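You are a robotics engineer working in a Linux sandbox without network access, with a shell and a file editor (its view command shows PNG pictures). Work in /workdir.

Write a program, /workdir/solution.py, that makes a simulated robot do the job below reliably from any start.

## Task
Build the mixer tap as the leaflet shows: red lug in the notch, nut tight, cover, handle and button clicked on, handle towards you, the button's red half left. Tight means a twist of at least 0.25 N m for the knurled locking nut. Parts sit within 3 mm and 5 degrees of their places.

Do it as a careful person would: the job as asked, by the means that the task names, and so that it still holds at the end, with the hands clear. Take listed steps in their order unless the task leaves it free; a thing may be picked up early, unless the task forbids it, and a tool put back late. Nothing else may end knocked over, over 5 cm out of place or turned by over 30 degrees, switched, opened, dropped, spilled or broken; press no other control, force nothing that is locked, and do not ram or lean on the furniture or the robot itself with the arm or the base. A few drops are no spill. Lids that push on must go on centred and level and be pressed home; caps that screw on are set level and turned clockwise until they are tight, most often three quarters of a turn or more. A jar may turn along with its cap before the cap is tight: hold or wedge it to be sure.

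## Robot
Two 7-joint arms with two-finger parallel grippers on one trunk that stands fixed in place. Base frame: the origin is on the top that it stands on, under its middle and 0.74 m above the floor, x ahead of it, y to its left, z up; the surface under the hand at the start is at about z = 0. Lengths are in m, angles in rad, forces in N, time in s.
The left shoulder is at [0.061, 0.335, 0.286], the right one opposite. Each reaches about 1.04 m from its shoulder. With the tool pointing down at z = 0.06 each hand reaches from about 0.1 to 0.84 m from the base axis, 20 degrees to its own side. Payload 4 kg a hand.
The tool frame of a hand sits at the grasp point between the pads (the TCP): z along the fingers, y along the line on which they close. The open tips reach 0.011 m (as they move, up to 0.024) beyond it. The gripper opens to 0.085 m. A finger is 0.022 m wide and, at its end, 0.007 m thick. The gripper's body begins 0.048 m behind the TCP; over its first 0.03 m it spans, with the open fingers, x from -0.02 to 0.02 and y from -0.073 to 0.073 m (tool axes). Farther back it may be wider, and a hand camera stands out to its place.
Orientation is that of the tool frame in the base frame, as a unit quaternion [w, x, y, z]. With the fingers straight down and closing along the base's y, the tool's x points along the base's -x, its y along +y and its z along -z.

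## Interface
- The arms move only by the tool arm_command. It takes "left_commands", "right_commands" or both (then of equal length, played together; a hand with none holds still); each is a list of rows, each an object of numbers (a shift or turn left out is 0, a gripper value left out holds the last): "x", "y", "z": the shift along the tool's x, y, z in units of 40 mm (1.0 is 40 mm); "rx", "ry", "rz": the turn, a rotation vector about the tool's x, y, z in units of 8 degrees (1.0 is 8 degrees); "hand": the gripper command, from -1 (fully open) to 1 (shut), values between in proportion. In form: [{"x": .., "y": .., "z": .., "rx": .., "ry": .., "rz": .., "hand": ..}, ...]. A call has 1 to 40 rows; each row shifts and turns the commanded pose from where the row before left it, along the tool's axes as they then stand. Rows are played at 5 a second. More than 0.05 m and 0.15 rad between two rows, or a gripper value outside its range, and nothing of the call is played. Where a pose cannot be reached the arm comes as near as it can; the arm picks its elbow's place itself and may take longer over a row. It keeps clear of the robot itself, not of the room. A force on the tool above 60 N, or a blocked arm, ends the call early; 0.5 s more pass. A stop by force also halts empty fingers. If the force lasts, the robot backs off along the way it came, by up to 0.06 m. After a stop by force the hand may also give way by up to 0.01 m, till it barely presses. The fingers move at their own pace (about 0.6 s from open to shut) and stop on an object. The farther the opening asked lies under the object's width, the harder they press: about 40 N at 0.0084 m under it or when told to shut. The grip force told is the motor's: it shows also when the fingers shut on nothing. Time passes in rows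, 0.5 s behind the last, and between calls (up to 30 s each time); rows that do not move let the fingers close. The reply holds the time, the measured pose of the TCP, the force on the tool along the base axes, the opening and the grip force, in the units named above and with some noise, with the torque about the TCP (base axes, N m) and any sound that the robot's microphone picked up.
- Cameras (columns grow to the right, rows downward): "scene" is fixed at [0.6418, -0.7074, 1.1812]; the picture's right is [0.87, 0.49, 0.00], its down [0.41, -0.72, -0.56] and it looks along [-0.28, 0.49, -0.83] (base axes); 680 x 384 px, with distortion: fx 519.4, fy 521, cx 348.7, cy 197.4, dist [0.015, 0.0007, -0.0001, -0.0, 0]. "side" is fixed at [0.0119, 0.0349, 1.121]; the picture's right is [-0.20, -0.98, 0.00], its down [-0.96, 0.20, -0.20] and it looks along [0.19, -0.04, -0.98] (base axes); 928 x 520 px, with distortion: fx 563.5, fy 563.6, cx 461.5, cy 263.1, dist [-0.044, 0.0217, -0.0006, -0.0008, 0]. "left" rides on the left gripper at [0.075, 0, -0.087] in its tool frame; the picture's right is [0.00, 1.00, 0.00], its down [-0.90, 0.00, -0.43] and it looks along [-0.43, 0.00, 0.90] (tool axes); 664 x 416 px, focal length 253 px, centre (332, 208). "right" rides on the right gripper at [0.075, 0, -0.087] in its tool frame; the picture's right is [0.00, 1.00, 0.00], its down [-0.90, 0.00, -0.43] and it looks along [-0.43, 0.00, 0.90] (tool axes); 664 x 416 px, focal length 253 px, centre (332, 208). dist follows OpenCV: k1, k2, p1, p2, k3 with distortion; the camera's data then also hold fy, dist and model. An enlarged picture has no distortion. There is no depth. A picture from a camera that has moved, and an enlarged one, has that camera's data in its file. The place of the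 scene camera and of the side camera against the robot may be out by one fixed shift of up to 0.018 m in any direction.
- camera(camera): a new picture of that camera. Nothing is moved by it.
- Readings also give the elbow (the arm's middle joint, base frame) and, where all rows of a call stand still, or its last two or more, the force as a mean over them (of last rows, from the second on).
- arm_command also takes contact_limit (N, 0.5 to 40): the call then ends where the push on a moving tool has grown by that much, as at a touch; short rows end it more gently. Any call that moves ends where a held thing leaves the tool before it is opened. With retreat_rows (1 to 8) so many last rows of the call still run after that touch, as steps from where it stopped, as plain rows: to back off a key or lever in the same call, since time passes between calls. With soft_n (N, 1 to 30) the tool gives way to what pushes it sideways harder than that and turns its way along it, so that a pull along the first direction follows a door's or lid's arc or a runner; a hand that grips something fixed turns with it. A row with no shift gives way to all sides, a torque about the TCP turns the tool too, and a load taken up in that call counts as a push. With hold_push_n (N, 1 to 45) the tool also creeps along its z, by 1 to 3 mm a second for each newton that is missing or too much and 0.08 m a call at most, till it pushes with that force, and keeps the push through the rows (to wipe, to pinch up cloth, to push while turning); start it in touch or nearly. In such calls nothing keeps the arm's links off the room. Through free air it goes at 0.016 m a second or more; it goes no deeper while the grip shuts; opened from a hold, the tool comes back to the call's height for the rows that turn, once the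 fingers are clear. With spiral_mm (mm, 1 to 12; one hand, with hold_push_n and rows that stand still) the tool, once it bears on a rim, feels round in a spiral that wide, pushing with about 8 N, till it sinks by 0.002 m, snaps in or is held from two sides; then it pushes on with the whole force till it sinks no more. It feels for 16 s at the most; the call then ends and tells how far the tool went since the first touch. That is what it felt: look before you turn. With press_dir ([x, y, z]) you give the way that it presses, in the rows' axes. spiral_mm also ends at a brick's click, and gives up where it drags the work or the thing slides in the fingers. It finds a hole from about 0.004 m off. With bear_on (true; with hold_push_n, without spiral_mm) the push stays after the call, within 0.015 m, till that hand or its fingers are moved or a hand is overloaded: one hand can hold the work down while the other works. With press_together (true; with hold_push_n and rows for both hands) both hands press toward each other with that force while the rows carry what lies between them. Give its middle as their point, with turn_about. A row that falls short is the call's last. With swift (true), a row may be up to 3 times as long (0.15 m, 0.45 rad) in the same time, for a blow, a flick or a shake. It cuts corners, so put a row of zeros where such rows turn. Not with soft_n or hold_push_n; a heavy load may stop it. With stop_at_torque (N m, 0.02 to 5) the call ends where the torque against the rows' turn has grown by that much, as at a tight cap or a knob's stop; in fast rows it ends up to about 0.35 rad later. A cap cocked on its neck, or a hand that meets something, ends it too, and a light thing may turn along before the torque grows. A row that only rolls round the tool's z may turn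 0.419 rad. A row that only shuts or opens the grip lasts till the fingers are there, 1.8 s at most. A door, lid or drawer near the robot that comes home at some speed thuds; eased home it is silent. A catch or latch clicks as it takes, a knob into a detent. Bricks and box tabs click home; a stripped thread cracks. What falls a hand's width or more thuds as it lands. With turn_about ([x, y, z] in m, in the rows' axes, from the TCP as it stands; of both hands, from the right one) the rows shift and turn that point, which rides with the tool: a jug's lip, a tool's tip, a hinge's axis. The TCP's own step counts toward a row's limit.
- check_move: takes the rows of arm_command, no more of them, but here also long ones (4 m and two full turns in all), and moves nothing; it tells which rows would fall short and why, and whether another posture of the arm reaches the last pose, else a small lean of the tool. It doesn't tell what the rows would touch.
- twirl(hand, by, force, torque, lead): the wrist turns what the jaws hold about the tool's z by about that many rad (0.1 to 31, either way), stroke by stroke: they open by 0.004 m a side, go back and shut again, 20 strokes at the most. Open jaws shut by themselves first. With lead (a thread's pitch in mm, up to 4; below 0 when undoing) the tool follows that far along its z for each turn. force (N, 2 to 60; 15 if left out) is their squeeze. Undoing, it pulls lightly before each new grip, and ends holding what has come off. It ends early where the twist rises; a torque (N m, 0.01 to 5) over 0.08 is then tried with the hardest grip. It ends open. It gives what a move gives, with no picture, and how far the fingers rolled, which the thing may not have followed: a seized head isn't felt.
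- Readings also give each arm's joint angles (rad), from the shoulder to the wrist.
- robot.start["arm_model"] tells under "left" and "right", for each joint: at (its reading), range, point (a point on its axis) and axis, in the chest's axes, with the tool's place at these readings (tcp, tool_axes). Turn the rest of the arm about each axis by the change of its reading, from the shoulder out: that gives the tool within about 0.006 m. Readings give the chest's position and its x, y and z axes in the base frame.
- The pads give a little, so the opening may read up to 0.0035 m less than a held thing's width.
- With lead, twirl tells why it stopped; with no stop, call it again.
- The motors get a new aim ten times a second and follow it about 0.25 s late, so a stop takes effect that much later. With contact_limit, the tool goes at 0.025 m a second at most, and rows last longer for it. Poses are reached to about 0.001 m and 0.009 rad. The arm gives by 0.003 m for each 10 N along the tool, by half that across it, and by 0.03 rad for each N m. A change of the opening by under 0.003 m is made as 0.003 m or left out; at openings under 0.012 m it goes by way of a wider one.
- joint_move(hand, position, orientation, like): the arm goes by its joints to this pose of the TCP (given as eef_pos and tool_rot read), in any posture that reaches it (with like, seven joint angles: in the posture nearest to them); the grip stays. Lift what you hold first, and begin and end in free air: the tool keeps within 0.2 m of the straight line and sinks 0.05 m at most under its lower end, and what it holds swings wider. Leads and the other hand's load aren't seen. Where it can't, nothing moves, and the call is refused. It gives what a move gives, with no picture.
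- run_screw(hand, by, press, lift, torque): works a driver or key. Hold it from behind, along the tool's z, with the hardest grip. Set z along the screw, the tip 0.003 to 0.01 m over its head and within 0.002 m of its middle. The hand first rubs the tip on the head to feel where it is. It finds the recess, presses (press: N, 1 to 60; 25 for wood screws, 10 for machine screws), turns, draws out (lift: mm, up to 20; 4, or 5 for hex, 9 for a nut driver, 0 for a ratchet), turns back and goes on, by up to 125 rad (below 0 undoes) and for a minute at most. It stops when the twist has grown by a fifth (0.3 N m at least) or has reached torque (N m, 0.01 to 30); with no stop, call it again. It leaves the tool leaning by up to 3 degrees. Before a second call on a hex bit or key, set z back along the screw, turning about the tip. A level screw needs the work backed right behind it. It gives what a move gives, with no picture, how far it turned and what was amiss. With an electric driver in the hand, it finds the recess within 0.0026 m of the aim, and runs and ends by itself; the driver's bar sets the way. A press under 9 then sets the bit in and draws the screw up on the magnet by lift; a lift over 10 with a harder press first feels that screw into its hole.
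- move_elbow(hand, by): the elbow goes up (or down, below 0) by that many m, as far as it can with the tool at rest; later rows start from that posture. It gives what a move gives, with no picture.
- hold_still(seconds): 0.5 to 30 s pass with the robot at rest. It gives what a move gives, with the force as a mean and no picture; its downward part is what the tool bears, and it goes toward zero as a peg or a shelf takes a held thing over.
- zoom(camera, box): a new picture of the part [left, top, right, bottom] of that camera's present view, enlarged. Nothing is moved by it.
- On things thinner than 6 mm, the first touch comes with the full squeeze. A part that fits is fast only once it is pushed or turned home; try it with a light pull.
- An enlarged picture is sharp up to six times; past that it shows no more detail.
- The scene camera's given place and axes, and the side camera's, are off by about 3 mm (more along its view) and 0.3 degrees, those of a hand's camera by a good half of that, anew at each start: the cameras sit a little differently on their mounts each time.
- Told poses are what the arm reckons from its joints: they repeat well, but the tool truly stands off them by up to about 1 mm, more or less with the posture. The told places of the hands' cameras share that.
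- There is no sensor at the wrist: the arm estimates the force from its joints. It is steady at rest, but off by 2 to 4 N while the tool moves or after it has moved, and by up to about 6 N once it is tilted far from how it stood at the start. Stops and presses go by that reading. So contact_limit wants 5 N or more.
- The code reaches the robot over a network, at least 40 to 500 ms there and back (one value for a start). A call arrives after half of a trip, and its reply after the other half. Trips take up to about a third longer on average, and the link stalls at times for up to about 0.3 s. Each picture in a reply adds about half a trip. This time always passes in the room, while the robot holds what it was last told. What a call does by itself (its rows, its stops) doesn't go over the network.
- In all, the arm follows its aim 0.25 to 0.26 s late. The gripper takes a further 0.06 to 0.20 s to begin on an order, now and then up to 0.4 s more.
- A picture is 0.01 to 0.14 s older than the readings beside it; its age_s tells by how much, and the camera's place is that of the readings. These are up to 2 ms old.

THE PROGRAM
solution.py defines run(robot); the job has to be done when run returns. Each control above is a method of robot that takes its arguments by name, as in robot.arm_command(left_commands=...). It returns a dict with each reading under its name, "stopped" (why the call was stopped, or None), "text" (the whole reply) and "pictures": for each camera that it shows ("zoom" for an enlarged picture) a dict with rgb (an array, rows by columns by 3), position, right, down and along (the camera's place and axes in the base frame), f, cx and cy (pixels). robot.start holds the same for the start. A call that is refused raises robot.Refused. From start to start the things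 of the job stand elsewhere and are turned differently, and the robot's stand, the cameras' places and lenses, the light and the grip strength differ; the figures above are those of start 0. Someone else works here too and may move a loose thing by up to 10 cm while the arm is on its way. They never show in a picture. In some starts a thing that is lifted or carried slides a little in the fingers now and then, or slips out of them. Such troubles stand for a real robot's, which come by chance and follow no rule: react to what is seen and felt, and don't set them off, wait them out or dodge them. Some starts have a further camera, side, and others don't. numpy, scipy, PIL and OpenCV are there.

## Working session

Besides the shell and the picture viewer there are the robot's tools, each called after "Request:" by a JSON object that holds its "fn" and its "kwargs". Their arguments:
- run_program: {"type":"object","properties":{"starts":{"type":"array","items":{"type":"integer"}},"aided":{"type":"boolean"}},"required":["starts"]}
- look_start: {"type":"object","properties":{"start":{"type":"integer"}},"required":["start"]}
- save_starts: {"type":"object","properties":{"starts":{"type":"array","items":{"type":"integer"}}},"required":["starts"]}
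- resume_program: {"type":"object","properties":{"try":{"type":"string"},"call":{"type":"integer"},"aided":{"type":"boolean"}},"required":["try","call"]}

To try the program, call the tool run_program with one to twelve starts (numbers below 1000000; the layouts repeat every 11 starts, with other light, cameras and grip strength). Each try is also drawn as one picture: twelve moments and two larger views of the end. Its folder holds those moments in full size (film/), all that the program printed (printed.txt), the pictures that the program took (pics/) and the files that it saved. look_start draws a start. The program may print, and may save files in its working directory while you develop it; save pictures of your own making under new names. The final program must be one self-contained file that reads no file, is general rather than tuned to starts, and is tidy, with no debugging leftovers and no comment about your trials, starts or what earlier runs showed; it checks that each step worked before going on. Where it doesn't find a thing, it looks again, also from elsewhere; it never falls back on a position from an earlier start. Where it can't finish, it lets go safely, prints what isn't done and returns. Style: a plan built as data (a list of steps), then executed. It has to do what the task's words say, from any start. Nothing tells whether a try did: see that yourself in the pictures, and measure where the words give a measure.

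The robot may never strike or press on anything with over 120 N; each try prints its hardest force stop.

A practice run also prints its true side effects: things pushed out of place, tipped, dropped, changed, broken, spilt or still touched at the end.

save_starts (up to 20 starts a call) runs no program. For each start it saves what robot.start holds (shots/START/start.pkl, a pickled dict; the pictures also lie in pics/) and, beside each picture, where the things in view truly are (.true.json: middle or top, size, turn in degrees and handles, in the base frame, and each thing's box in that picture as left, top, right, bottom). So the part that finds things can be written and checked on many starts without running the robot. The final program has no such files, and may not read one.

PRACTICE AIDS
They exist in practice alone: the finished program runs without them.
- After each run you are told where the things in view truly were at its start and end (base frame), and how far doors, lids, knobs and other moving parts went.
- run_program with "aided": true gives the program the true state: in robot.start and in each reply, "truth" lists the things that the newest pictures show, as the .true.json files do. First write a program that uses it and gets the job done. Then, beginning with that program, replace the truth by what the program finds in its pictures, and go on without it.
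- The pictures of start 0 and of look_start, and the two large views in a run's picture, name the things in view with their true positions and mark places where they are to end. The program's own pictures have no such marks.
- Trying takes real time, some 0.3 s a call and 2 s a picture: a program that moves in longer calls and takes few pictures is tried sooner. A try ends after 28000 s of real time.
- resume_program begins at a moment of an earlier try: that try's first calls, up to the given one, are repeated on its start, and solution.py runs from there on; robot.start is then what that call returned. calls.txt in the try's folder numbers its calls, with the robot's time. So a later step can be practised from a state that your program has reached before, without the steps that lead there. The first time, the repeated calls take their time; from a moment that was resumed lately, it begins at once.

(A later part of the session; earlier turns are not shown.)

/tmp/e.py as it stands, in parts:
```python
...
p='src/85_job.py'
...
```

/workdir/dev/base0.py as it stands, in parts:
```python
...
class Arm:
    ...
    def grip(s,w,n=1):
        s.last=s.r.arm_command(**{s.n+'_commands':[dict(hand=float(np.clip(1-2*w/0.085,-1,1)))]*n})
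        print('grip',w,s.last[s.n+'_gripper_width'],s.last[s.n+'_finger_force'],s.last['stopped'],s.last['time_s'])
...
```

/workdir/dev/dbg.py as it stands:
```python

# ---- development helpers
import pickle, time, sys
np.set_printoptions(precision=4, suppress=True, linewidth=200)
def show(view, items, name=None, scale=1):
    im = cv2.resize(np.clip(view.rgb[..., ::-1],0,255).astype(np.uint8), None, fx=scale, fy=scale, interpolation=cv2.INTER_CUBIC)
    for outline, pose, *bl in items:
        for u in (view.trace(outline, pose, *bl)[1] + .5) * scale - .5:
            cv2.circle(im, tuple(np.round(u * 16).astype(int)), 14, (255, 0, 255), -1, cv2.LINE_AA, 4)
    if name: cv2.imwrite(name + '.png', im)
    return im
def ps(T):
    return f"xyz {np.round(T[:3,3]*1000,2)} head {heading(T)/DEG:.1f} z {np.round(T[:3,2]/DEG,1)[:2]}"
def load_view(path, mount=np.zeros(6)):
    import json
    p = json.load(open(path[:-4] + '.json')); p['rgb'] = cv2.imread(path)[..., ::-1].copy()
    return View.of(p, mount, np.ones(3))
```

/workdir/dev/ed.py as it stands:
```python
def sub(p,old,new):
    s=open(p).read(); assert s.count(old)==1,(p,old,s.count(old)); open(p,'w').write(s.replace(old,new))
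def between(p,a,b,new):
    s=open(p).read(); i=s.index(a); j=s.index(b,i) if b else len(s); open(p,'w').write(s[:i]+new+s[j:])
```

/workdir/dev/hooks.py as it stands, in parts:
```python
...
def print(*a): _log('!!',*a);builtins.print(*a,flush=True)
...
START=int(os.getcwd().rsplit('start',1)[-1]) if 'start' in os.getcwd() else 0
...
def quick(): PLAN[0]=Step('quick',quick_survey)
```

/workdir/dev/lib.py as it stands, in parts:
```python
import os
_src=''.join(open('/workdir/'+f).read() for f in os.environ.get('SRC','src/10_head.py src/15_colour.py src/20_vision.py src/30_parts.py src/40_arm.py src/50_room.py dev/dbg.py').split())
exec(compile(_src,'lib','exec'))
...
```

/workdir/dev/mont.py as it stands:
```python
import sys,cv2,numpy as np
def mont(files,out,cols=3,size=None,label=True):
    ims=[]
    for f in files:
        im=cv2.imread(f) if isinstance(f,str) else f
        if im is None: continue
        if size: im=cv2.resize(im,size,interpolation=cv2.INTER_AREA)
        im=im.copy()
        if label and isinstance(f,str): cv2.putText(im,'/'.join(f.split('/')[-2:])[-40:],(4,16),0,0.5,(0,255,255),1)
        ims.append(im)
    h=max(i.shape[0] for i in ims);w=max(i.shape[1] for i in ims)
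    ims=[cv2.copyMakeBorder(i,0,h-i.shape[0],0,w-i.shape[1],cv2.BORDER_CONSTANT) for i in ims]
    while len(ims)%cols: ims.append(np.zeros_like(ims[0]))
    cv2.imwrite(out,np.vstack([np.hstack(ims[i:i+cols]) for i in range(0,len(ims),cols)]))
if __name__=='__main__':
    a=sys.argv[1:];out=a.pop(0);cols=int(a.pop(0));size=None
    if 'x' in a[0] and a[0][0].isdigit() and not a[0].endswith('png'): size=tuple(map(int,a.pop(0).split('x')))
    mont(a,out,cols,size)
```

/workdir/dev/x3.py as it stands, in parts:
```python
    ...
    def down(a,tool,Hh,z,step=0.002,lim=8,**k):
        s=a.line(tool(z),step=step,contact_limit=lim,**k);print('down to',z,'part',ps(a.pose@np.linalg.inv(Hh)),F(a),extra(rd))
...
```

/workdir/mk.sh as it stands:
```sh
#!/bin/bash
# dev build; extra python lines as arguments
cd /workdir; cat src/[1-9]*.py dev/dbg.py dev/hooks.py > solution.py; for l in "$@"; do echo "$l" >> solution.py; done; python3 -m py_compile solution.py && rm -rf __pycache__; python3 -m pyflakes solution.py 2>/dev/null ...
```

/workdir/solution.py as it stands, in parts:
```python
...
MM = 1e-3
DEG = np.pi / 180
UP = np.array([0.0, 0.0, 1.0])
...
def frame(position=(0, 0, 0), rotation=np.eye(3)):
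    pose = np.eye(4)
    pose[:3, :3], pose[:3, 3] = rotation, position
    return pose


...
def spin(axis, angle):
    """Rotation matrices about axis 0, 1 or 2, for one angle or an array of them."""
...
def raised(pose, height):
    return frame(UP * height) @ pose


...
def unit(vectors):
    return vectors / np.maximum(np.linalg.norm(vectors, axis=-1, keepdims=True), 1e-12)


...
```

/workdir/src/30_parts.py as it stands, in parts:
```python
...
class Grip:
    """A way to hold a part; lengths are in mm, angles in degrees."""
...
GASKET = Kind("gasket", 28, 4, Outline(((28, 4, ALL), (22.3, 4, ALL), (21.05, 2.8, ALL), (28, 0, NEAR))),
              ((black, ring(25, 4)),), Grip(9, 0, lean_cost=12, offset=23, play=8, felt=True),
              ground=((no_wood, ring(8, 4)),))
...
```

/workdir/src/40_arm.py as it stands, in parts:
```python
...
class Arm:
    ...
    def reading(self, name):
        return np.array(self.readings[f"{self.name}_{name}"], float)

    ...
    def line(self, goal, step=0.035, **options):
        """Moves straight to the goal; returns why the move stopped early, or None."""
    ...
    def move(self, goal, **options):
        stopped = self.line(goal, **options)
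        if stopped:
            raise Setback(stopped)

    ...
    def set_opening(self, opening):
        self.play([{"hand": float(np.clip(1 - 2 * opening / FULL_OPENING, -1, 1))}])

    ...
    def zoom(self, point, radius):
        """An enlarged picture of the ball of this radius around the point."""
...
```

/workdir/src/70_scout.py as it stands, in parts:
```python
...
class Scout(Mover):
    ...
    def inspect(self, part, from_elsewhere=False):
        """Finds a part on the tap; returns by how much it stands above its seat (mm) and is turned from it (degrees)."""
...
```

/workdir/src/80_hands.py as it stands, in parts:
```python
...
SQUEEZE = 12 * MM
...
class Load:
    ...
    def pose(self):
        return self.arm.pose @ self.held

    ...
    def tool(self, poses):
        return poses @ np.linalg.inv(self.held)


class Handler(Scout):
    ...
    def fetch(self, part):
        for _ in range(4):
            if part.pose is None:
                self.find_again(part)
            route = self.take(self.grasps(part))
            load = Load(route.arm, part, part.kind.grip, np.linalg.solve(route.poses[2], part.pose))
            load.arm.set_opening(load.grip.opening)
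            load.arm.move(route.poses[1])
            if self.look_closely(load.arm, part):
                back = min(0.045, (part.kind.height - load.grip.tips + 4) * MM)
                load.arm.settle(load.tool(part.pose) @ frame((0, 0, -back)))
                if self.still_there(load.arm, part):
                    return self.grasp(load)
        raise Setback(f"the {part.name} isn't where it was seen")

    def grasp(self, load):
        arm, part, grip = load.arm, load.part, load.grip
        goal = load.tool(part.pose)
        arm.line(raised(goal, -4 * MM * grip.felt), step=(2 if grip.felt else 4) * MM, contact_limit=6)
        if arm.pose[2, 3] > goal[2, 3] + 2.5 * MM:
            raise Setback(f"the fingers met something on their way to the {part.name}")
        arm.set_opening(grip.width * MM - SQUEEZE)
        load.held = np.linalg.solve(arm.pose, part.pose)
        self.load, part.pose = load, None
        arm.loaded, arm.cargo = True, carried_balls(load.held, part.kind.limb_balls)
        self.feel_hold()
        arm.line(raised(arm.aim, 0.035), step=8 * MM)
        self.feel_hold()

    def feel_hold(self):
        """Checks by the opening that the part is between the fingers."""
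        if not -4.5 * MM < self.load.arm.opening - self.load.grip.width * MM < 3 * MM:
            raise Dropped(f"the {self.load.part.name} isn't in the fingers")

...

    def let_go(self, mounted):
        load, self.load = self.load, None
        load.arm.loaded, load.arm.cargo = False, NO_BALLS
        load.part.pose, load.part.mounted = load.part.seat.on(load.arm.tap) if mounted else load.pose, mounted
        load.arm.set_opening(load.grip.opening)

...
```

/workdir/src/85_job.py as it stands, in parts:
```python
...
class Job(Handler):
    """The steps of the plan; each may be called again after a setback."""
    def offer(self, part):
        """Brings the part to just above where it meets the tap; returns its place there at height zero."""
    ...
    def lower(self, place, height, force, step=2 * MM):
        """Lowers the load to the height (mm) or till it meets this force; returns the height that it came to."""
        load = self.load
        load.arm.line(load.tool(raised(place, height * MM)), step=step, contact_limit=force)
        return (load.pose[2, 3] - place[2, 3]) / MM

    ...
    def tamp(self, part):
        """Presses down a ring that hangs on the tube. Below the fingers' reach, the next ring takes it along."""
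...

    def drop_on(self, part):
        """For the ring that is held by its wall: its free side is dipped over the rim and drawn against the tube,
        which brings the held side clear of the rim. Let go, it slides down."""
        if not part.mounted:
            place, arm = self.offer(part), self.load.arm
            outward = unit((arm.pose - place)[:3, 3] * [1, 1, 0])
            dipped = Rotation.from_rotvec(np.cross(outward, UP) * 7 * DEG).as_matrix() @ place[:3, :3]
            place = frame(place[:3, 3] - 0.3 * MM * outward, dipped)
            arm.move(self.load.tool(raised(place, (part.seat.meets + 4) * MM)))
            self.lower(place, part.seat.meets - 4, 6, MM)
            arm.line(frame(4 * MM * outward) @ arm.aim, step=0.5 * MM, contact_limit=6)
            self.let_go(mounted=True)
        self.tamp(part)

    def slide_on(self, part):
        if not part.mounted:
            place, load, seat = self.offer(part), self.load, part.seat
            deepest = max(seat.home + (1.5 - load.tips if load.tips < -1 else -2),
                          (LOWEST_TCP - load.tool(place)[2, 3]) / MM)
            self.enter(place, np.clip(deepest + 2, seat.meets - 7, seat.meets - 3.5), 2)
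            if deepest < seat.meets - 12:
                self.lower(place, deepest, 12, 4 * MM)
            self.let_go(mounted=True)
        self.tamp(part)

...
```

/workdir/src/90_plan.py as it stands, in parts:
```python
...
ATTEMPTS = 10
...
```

```bash
cd /workdir && ls runs/035_start43 runs/035_start43/film; ls runs/035_start40 | head -40; python3 dev/mont.py my/m.png 2 runs/035_start40/f014*.jpg runs/035_start40/f015*.jpg runs/035_start40/f016*.jpg runs/035_start43/f012*.jpg
```

```text
runs/035_start43:
calls.txt
f001_sighted_tap.jpg
f001_sighted_tap.pkl
f002_sighted_tap.jpg
f002_sighted_tap.pkl
f003_sighted_tap.jpg
f003_sighted_tap.pkl
f004_sighted_tap.jpg
f004_sighted_tap.pkl
f005_sighted_tap.jpg
f005_sighted_tap.pkl
f006_sighted_tap.jpg
f006_sighted_tap.pkl
f007_sighted_tap.jpg
f007_sighted_tap.pkl
f008_sighted_tap.jpg
f008_sighted_tap.pkl
f009_sighted_tap.jpg
f009_sighted_tap.pkl
f010_sighted_tap.jpg
f010_sighted_tap.pkl
f011_lying_gasket.jpg
f011_lying_gasket.pkl
f012_lying_gasket.jpg
f012_lying_gasket.pkl
f013_still_gasket.jpg
film
film.png
log.txt
pics
printed.txt
solution.py
state0.pkl
state1.pkl
state14.pkl
state2.pkl

runs/035_start43/film:
00_0s.png
01_7s.png
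02_12s.png
03_18s.png
04_28s.png
05_34s.png
06_39s.png
07_45s.png
08_50s.png
09_55s.png
10_61s.png
11_61s.png
calls.txt
f001_sighted_tap.jpg
f001_sighted_tap.pkl
f002_sighted_tap.jpg
f002_sighted_tap.pkl
f003_sighted_tap.jpg
f003_sighted_tap.pkl
f004_sighted_tap.jpg
f004_sighted_tap.pkl
f005_sighted_tap.jpg
f005_sighted_tap.pkl
f006_sighted_tap.jpg
f006_sighted_tap.pkl
f007_sighted_tap.jpg
f007_sighted_tap.pkl
f008_sighted_tap.jpg
f008_sighted_tap.pkl
f009_sighted_tap.jpg
f009_sighted_tap.pkl
f010_sighted_tap.jpg
f010_sighted_tap.pkl
f011_lying_gasket.jpg
f011_lying_gasket.pkl
f012_lying_gasket.jpg
f012_lying_gasket.pkl
f013_still_gasket.jpg
f014_gripped_gasket.jpg
f014_gripped_gasket.pkl
f015_gripped_gasket.jpg
f015_gripped_gasket.pkl
f016_seated_gasket.jpg
f016_seated_gasket.pkl
film
film.png
log.txt
pics
printed.txt
solution.py
state0.pkl
state1.pkl
```

View /workdir/my/m.png

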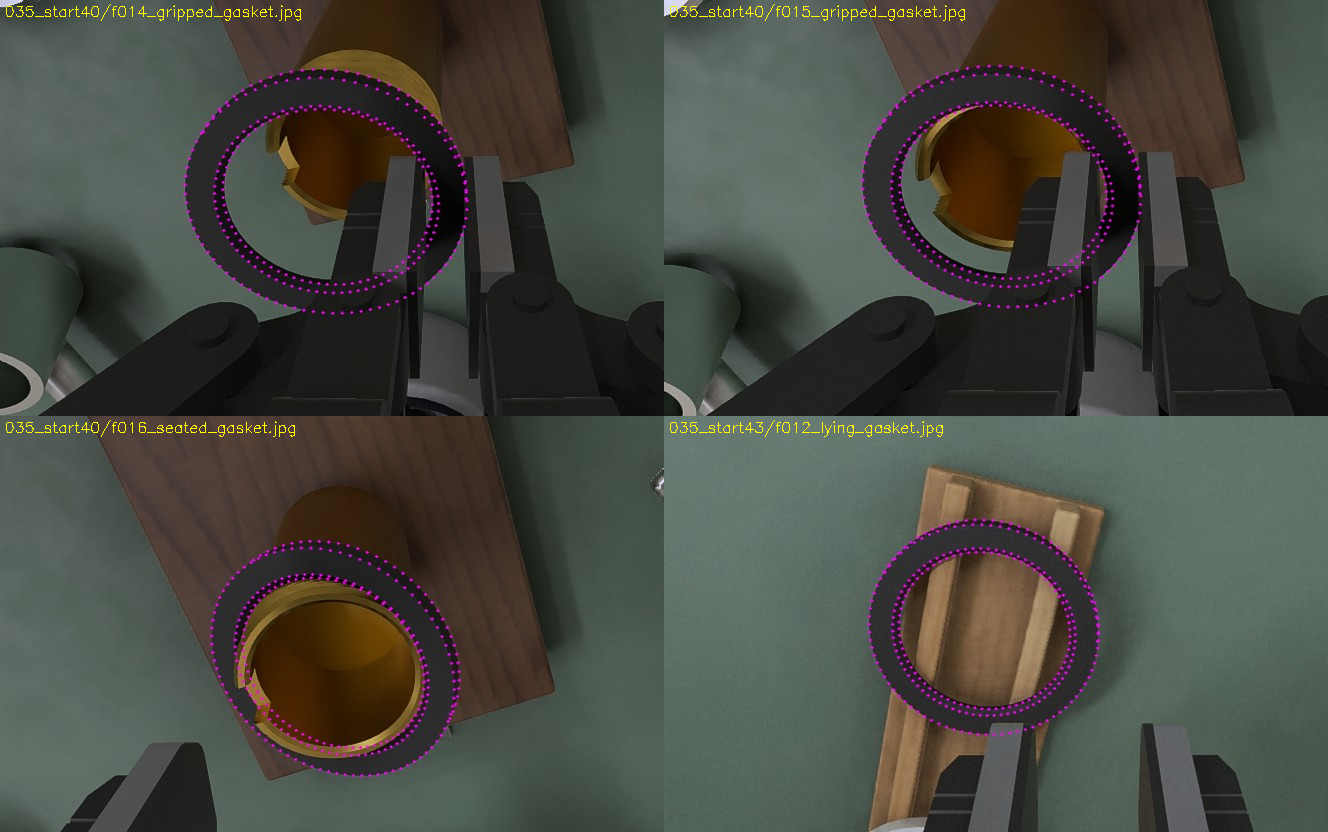

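```bash
cd /workdir && for r in runs/0[23]*_start*; do if grep -q "slipped\|isn't in the fingers" $r/printed.txt 2>/dev/null; then echo "$r: $(grep "slipped\|isn't in the fingers" $r/printed.txt | cut -c1-60 | head -3 | tr '\n' '|') => $(tail -1 $r/printed.txt | cut -c1-40)"; fi; done; ls runs | wc -l; du -sh runs
```

```text
runs/024_start3: nut tight: the nut isn't in the fingers|handle clicked on, towards the robot: the part slipped out o| => The tap is built.
runs/027_start0: handle clicked on, towards the robot: the part slipped out o| => The tap is built.
runs/027_start10: spout on: the part slipped out of the fingers|nut tight: the part slipped out of the fingers| => The tap is built.
runs/031_start23: button clicked on, red half left: the part slipped out of th| => The tap is built.
runs/031_start24: nut tight: the part slipped out of the fingers| => The tap is built.
runs/033_start32: gasket on the body: the part slipped out of the fingers| => Not done: gasket on the body; plinth rin
runs/033_start35: gasket on the body: the part slipped out of the fingers| => Not done: gasket on the body; plinth rin
runs/035_start43: gasket on the body: the part slipped out of the fingers| => Not done: gasket on the body; plinth rin
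85
5.3G	runs
```

View /workdir/runs/035_start43/film/11_61s.png

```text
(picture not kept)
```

```bash
cd /workdir && for r in 024_start3 027_start0 027_start10 031_start23 031_start24 033_start32 033_start35 035_start43; do echo "## $r"; grep -B1 "left the tool" runs/$r/log.txt | cut -c1-130; done; sed -n 1,200p runs/033_start35/log.txt | grep "^   #" | sed -n 14,30p | cut -c1-120
```

```text
## 024_start3
## 027_start0
## 027_start10
## 031_start23
   #386 t754 l joint0  p[ 30.3 162.5 370.2] F[ 0.4 -0.9 -1.4] w85.3 
   #388 t756 r joint0  p[ 410.5 -302.   289.8] F[ 0.3 -0.7 -0.7] w7.2 heard: thud stopped (right hand): the held thing left the to
## 031_start24
   #275 t460 r arm_c5  p[ 13.2 150.8  58.9] F[ 0.1  0.2 -1. ] w49.3 
   #276 t461 r arm_c10  p[ 13.2 150.7 145.5] F[ 0.6 -0.8  0.2] w37.1 stopped in row 4 (right hand): the held thing left the tool; 
## 033_start32
    f014_gripped_gasket q 0.67 xyz [253.21 198.03 134.28] head -117.8 z [ 0.  -0.1] | d [-0.7 -0.9 -0.1] 0.1deg
   #99 t128 l arm_c1  p[275.8 187.7 149.2] F[0.7 1.  1.8] w0.0 stopped in row 1 (left hand): the held thing left the tool; the com
## 033_start35
   #83 t127 r arm_c10  p[243.7 286.  289.7] F[ 0.5  0.2 -0.2] w9.2 
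   #85 t131 r joint0  p[286.5 113.3 313.6] F[0.4 0.3 0.2] w0.0 heard: thud, thud stopped (right hand): the held thing left the too
## 035_start43
   #42 t58 r joint0  p[209.4 -70.4 369.8] F[-1.8 -0.9 -0.5] w85.2 
   #44 t61 l joint0  p[346.9 399.9 290.8] F[ 0.8 -1.4 -0.6] w0.0 heard: thud stopped (left hand): the held thing left the tool; th
   #58 t85 r joint0  p[254.1  -0.3 290.5] F[ 0.4  0.2 -0.3] w85.2 
   #60 t86 r arm_c1  p[254.5  -0.  290.4] F[ 0.6  0.3 -0.1] w85.2 
   #62 t89 r arm_c4  p[254.2  -0.6 149.9] F[ 1.6  0.4 -0.5] w85.2 
   #64 t92 r arm_c7  p[254.5  -0.1 199.7] F[ 0.5 -0.9 -1. ] w85.2 
   #66 t94 r arm_c7  p[254.1  -0.6 149.7] F[ 0.5  0.2 -1.2] w85.2 
   #68 t96 r arm_c3  p[253.8  -0.5 250.1] F[ 0.1  0.1 -0.8] w85.2 
   #70 t98 r arm_c2  p[254.5  -0.4 290. ] F[-1.  -0.8 -1.1] w85.2 
   #71 t106 l joint0  p[175.1 528.9 370. ] F[-1.9 -0.9  0.4] w85.2 
   #73 t113 r joint0  p[242.4 286.2 289.3] F[0.3 0.6 0. ] w85.2 
   #75 t114 r arm_c1 [0.6] p[242.5 286.1 289.7] F[0.5 0.4 0. ] w16.8 
   #76 t117 r arm_c6  p[259.9 343.6 107.7] F[ 1.   0.  -1.2] w16.8 
   #78 t119 r arm_c4  p[261.4 344.8  46.2] F[0.3 0.1 0.1] w16.8 
   #80 t121 r arm_c6 {'contact_limit': 6} p[261.5 344.7  38.2] F[ 0.7 -1.7  4.2] w17.2 
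   #81 t123 r arm_c1 [1.0] p[261.2 345.2  38.2] F[ 1.1 -1.4  5.5] w9.2 
   #82 t124 r arm_c5  p[261.4 344.4  68.9] F[ 0.8 -0.6 -0.6] w9.2 
   #83 t127 r arm_c10  p[243.7 286.  289.7] F[ 0.5  0.2 -0.2] w9.2 
   #85 t131 r joint0  p[286.5 113.3 313.6] F[0.4 0.3 0.2] w0.0 heard: thud, thud stopped (right hand): the held thing legrep: runs/024_start3/log.txt: No such file or directory
grep: runs/027_start0/log.txt: No such file or directory
grep: runs/027_start10/log.txt: No such file or directory
```

```bash
cd /workdir && cp -r src src_bak_ctx5 && python3 - <<'E'
import sys;sys.path.insert(0,'dev')
from ed import *
sub('src/30_parts.py','Grip(9, 0, lean_cost=12, offset=23, play=8, felt=True)','Grip(22, 0, lean=0, play=-9, felt=True)')
sub('src/80_hands.py','arm.set_opening(grip.width * MM - SQUEEZE)','arm.set_opening(grip.width * MM - np.copysign(SQUEEZE, grip.play))')
sub('src/80_hands.py','if not -4.5 * MM < self.load.arm.opening - self.load.grip.width * MM < 3 * MM:','if not -4.5 * MM < (self.load.arm.opening - self.load.grip.width * MM) * np.sign(self.load.grip.play) < 3 * MM:')
between('src/85_job.py','    def drop_on(self, part):','    def slide_on','''    def drop_on(self, part):
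        """For the ring that is held from inside: the finger tips stop on the rim. Let go, it slides down."""
        if not part.mounted:
            self.lower(self.offer(part), part.seat.meets - 3, 6, MM)
            self.let_go(mounted=True)
        self.tamp(part)

''')
E
sed -n '/def drop_on/,/def clear_below/p' src/85_job.py
cat > dev/z1.py <<'E'
quick();STOP=3;ATTEMPTS=1
_offer=Job.offer
def _o(self,part):
    place=_offer(self,part);a=(START*0.618%1)*2*np.pi
    return frame(spin(2,a)@[0.8*MM,0,0])@place
Job.offer=_o
Job.tamp=lambda s,p:print(s.inspect(p),ps(p.pose))
E
./mk.sh "$(cat dev/z1.py)"
```

```text
    def drop_on(self, part):
        """For the ring that is held from inside: the finger tips stop on the rim. Let go, it slides down."""
        if not part.mounted:
            self.lower(self.offer(part), part.seat.meets - 3, 6, MM)
            self.let_go(mounted=True)
        self.tamp(part)

    def slide_on(self, part):
        if not part.mounted:
            place, load, seat = self.offer(part), self.load, part.seat
            deepest = max(seat.home + (1.5 - load.tips if load.tips < -1 else -2),
                          (LOWEST_TCP - load.tool(place)[2, 3]) / MM)
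            self.enter(place, np.clip(deepest + 2, seat.meets - 7, seat.meets - 3.5), 2)
            if deepest < seat.meets - 12:
                self.lower(place, deepest, 12, 4 * MM)
            self.let_go(mounted=True)
        self.tamp(part)

    def clear_below(self, spout):
```

Request:
{"fn": "run_program", "kwargs": {"starts": [40], "aided": true}}

```text
start 40: the program ran to its end; ended at 66 s after 39 calls; force stops 0; side effects: mt gasket is still touched; picture: runs/036_start40/film.png
truly, at the start (base frame, m): base gasket middle [0.404, 0.308, 0.016], turned -118.0 degrees; plinth ring middle [0.132, 0.243, 0.007], turned 76.0 degrees; slide ring middle [0.364, 0.232, 0.016], turned -118.0 degrees; swivel spout middle [-0.072, 0.119, 0.025], turned -33.0 degrees; slide ring middle [0.324, 0.156, 0.016], turned -118.0 degrees; valve cartridge middle [0.446, 0.14, 0.036], turned 169.0 degrees; knurled locking nut middle [0.329, 0.354, 0.008], turned -90.0 degrees; dome cover middle [0.071, -0.191, 0.012], turned -142.0 degrees; tap handle middle [0.238, -0.029, 0.017], turned 165.0 degrees; hot and cold button middle [0.098, -0.09, 0.006], turned 118.0 degrees; mixer tap leaflet middle [0.424, -0.089, 0.133], turned -136.0 degrees; ring rest middle [0.364, 0.232, 0.007], turned -118.0 degrees
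truly, at the end (base frame, m): base gasket middle [0.404, 0.309, 0.017], turned -117.0 degrees; plinth ring middle [0.132, 0.243, 0.007], turned 76.0 degrees; slide ring middle [0.364, 0.232, 0.016], turned -118.0 degrees; swivel spout middle [-0.072, 0.119, 0.025], turned -33.0 degrees; slide ring middle [0.324, 0.156, 0.016], turned -118.0 degrees; valve cartridge middle [0.446, 0.14, 0.036], turned 169.0 degrees; knurled locking nut middle [0.329, 0.354, 0.008], turned -90.0 degrees; dome cover middle [0.071, -0.191, 0.012], turned -142.0 degrees; tap handle middle [0.238, -0.029, 0.017], turned 165.0 degrees; hot and cold button middle [0.098, -0.09, 0.006], turned 118.0 degrees; ring rest middle [0.364, 0.232, 0.007], turned -118.0 degrees; mixer tap leaflet middle [0.424, -0.089, 0.133], turned -136.0 degrees; tap carton middle [0.778, 0.17, 0.035], turned -131.0 degrees; prop block middle [-0.069, -0.105, 0.017], turned -135.0 degrees
gasket on the body: the gasket isn't in the fingers
Not done: gasket on the body; plinth ring on the gasket; lower slide ring on; room made for the spout; spout on; upper slide ring on; cartridge in, its red lug in the notch; nut tight; spout towards the robot; dome cover clicked on; handle clicked on, towards the robot; button clicked on, red half left
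```

```bash
cd /workdir && tail -14 runs/036_start40/log.txt | cut -c1-200
```

```text
=== 2 gasket on the body (call 29, t 46, real 22)
   #31 t50 l joint0  p[405.6 308.4 289.7] F[3.7 0.  0.2] w85.3 
  take left cost 1.09 yaw 91 lean 0 swivel 0.00
   #33 t52 l arm_c1 [0.69] p[405.6 308.4 289.9] F[3.7 0.4 0. ] w13.6 
   #34 t54 l arm_c6  p[405.8 308.  108.3] F[ 3.8  0.4 -0.3] w13.6 
    f011_lying_gasket q 0.00 xyz [402.26 305.14   0.24] head -119.4 z [0. 0.] | d [-3.7 -3.2  0.3] 0.0deg
    f012_lying_gasket q 0.91 xyz [402.54 308.69  13.47] head -116.4 z [0. 0.] | d [-3.4  0.4 -0.5] 3.0deg
   #36 t57 l arm_c4  p[402.4 308.8  45.8] F[ 3.3  0.4 -0.3] w13.6 
    f013_still_gasket q 0.66 d [ 0.1 -0.1 -0.4]
   #38 t60 l arm_c6 {'contact_limit': 6} p[403.1 308.6  37.7] F[2.4 0.4 0.2] w13.6 stopped in row 6 (left hand): TOUCH
   #39 t65 l arm_c1 [0.2] p[403.  308.7  37.7] F[ 2.2  0.7 -0.6] w33.5 
!! gasket on the body: the gasket isn't in the fingers
=== 14 hands clear (call 39, t 65, real 29)
!! Not done: gasket on the body; plinth ring on the gasket; lower slide ring on; room made for the spout; spout on; upper slide ring on; cartridge in, its red lug in the notch; nut tight; spout toward
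```

```bash
cd /workdir && cat > dev/z2.py <<'E'
RESUME=('runs/036_start40',2);STOP=3;ATTEMPTS=1
def TWEAK(job):
    arm=job.arms[0]
    def shot(n):
        v=arm.zoom(arm.pose[:3,3]-UP*0.02,0.045);cv2.imwrite(n+'.jpg',v.rgb[...,::-1].clip(0,255).astype(np.uint8))
        print(n,arm.opening,arm.reading('finger_force'))
    for w in (20,24,28,32):
        arm.set_opening(w*MM);shot(f'w{w}')
    arm.line(raised(arm.aim,0.035),step=0.008);shot('wlift')
    arm.set_opening(28*MM);shot('wx28')
    arm.set_opening(24*MM);shot('wx24')
    raise SystemExit
E
./mk.sh "$(cat dev/z2.py)"
```

```text
(no output)
```

Request:
{"fn": "resume_program", "kwargs": {"try": "036_start40", "call": 38, "aided": true}}

```text
start 40: the program ran to its end; ended at 74 s after 14 calls; force stops 0; side effects: none; picture: runs/037_start40/film.png
truly, at the start (base frame, m): base gasket middle [0.404, 0.308, 0.016], turned -118.0 degrees; plinth ring middle [0.132, 0.243, 0.007], turned 76.0 degrees; slide ring middle [0.364, 0.232, 0.016], turned -118.0 degrees; swivel spout middle [-0.072, 0.119, 0.025], turned -33.0 degrees; slide ring middle [0.324, 0.156, 0.016], turned -118.0 degrees; valve cartridge middle [0.446, 0.14, 0.036], turned 169.0 degrees; knurled locking nut middle [0.329, 0.354, 0.008], turned -90.0 degrees; dome cover middle [0.071, -0.191, 0.012], turned -142.0 degrees; tap handle middle [0.238, -0.029, 0.017], turned 165.0 degrees; hot and cold button middle [0.098, -0.09, 0.006], turned 118.0 degrees; mixer tap leaflet middle [0.424, -0.089, 0.133], turned -136.0 degrees; ring rest middle [0.364, 0.232, 0.007], turned -118.0 degrees
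truly, at the end (base frame, m): base gasket middle [0.403, 0.313, 0.016], turned -117.0 degrees; plinth ring middle [0.132, 0.243, 0.007], turned 76.0 degrees; slide ring middle [0.364, 0.232, 0.016], turned -118.0 degrees; swivel spout middle [-0.072, 0.119, 0.025], turned -33.0 degrees; slide ring middle [0.324, 0.156, 0.016], turned -118.0 degrees; valve cartridge middle [0.446, 0.14, 0.036], turned 169.0 degrees; knurled locking nut middle [0.329, 0.354, 0.008], turned -90.0 degrees; dome cover middle [0.071, -0.191, 0.012], turned -142.0 degrees; tap handle middle [0.238, -0.029, 0.017], turned 165.0 degrees; hot and cold button middle [0.098, -0.09, 0.006], turned 118.0 degrees; ring rest middle [0.364, 0.232, 0.007], turned -118.0 degrees; mixer tap leaflet middle [0.424, -0.089, 0.133], turned -136.0 degrees; prop block middle [-0.069, -0.105, 0.017], turned -135.0 degrees; tap carton middle [0.778, 0.17, 0.035], turned -131.0 degrees
w20 0.0205 0.0
w24 0.0239 0.1
w28 0.0279 0.0
w32 0.0332 0.1
wlift 0.0332 0.0
wx28 0.0276 0.1
wx24 0.0236 0.1
```

```bash
cd /workdir && python3 dev/mont.py my/m.png 3 runs/037_start40/w2*.jpg runs/037_start40/w32.jpg runs/037_start40/wl*.jpg runs/037_start40/wx28.jpg
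```

```text
(no output)
```

View /workdir/my/m.png

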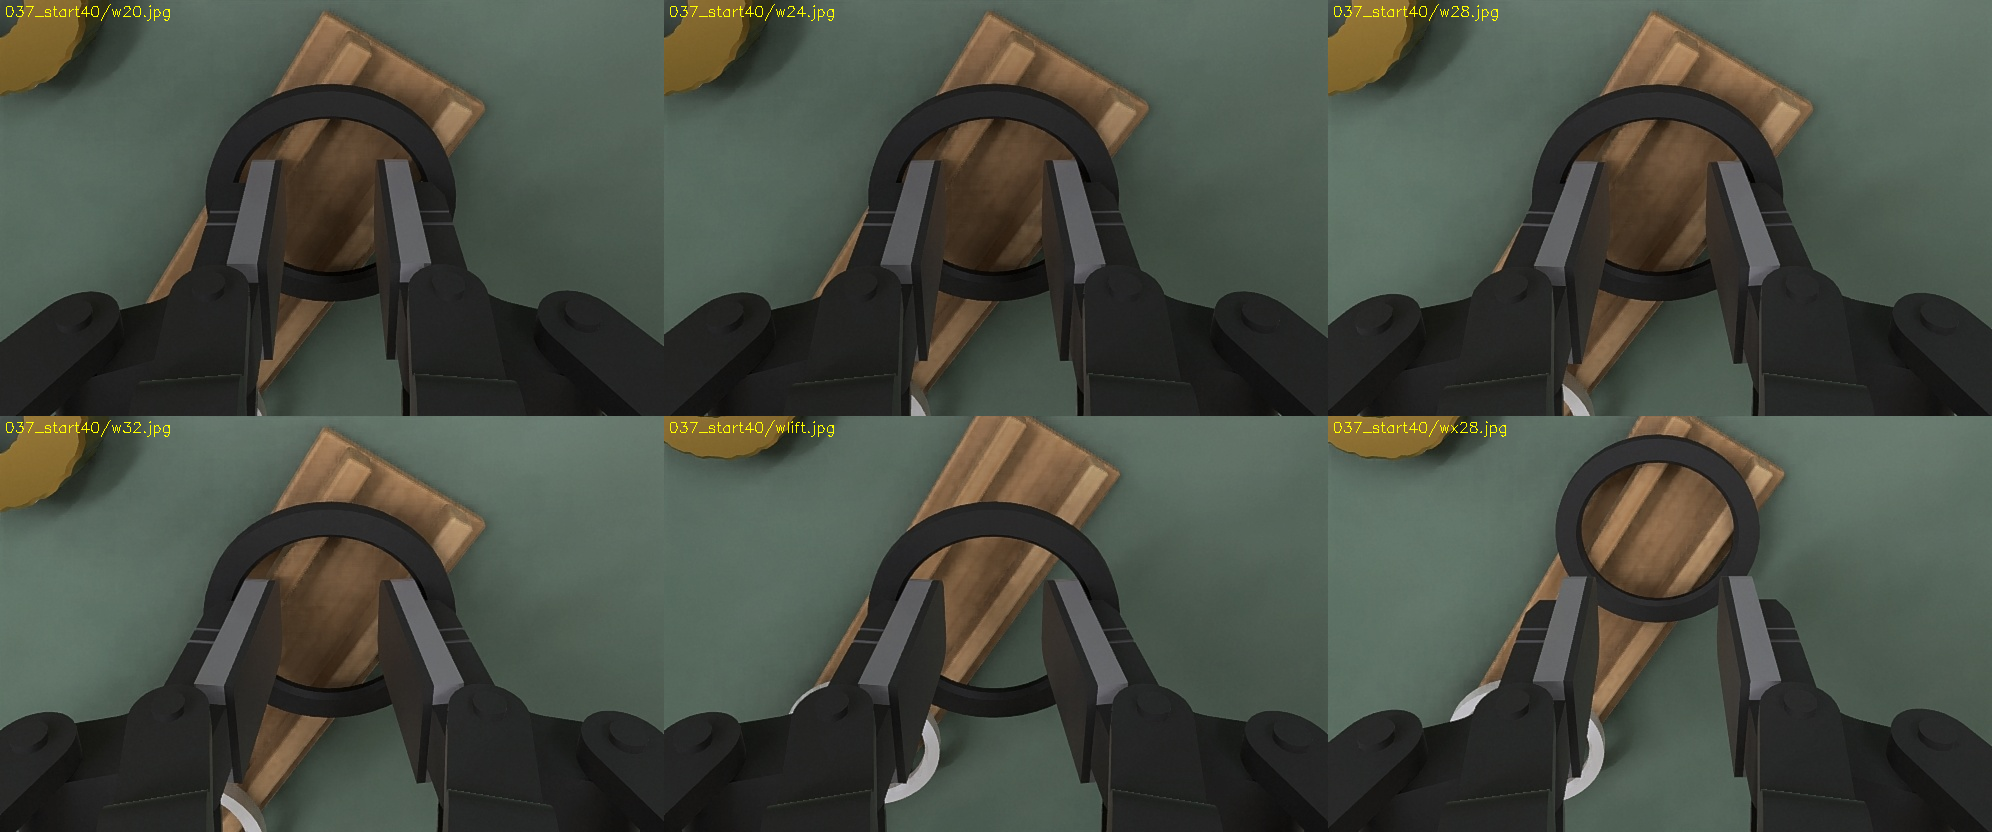

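```bash
cd /workdir && cp src_bak_ctx5/* src/ && python3 - <<'E'
import sys;sys.path.insert(0,'dev')
from ed import *
between('src/85_job.py','    def drop_on(self, part):','    def slide_on','''    def drop_on(self, part):
        """For the ring that is held by its wall, where a finger stops on the rim. Its free side sags as the
        fingers part, so it is held a little high, and they part briskly."""
        if not part.mounted:
            place, arm = self.offer(part), self.load.arm
            outward = unit((arm.pose - place)[:3, 3] * [1, 1, 0])
            place = frame(place[:3, 3], Rotation.from_rotvec(np.cross(UP, outward) * 4 * DEG).as_matrix() @ place[:3, :3])
            arm.move(self.load.tool(raised(place, (part.seat.meets + 5) * MM)))
            self.lower(place, part.seat.meets - 2, 6, MM)
            self.let_go(mounted=True, opening=45 * MM)
        self.tamp(part)

''')
sub('src/80_hands.py','def let_go(self, mounted):','def let_go(self, mounted, opening=0):')
sub('src/80_hands.py','load.arm.set_opening(load.grip.opening)\n\n    def set_down','load.arm.set_opening(max(opening, load.grip.opening))\n\n    def set_down')
E
python3 -c "
import numpy as np
from scipy.spatial.transform import Rotation as R
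o=np.array([1,0,0]);print(R.from_rotvec(np.cross([0,0,1],o)*0.07).apply(o))"
./mk.sh "$(cat dev/z1.py)"
```

```text
[ 0.997551    0.         -0.06994285]
```

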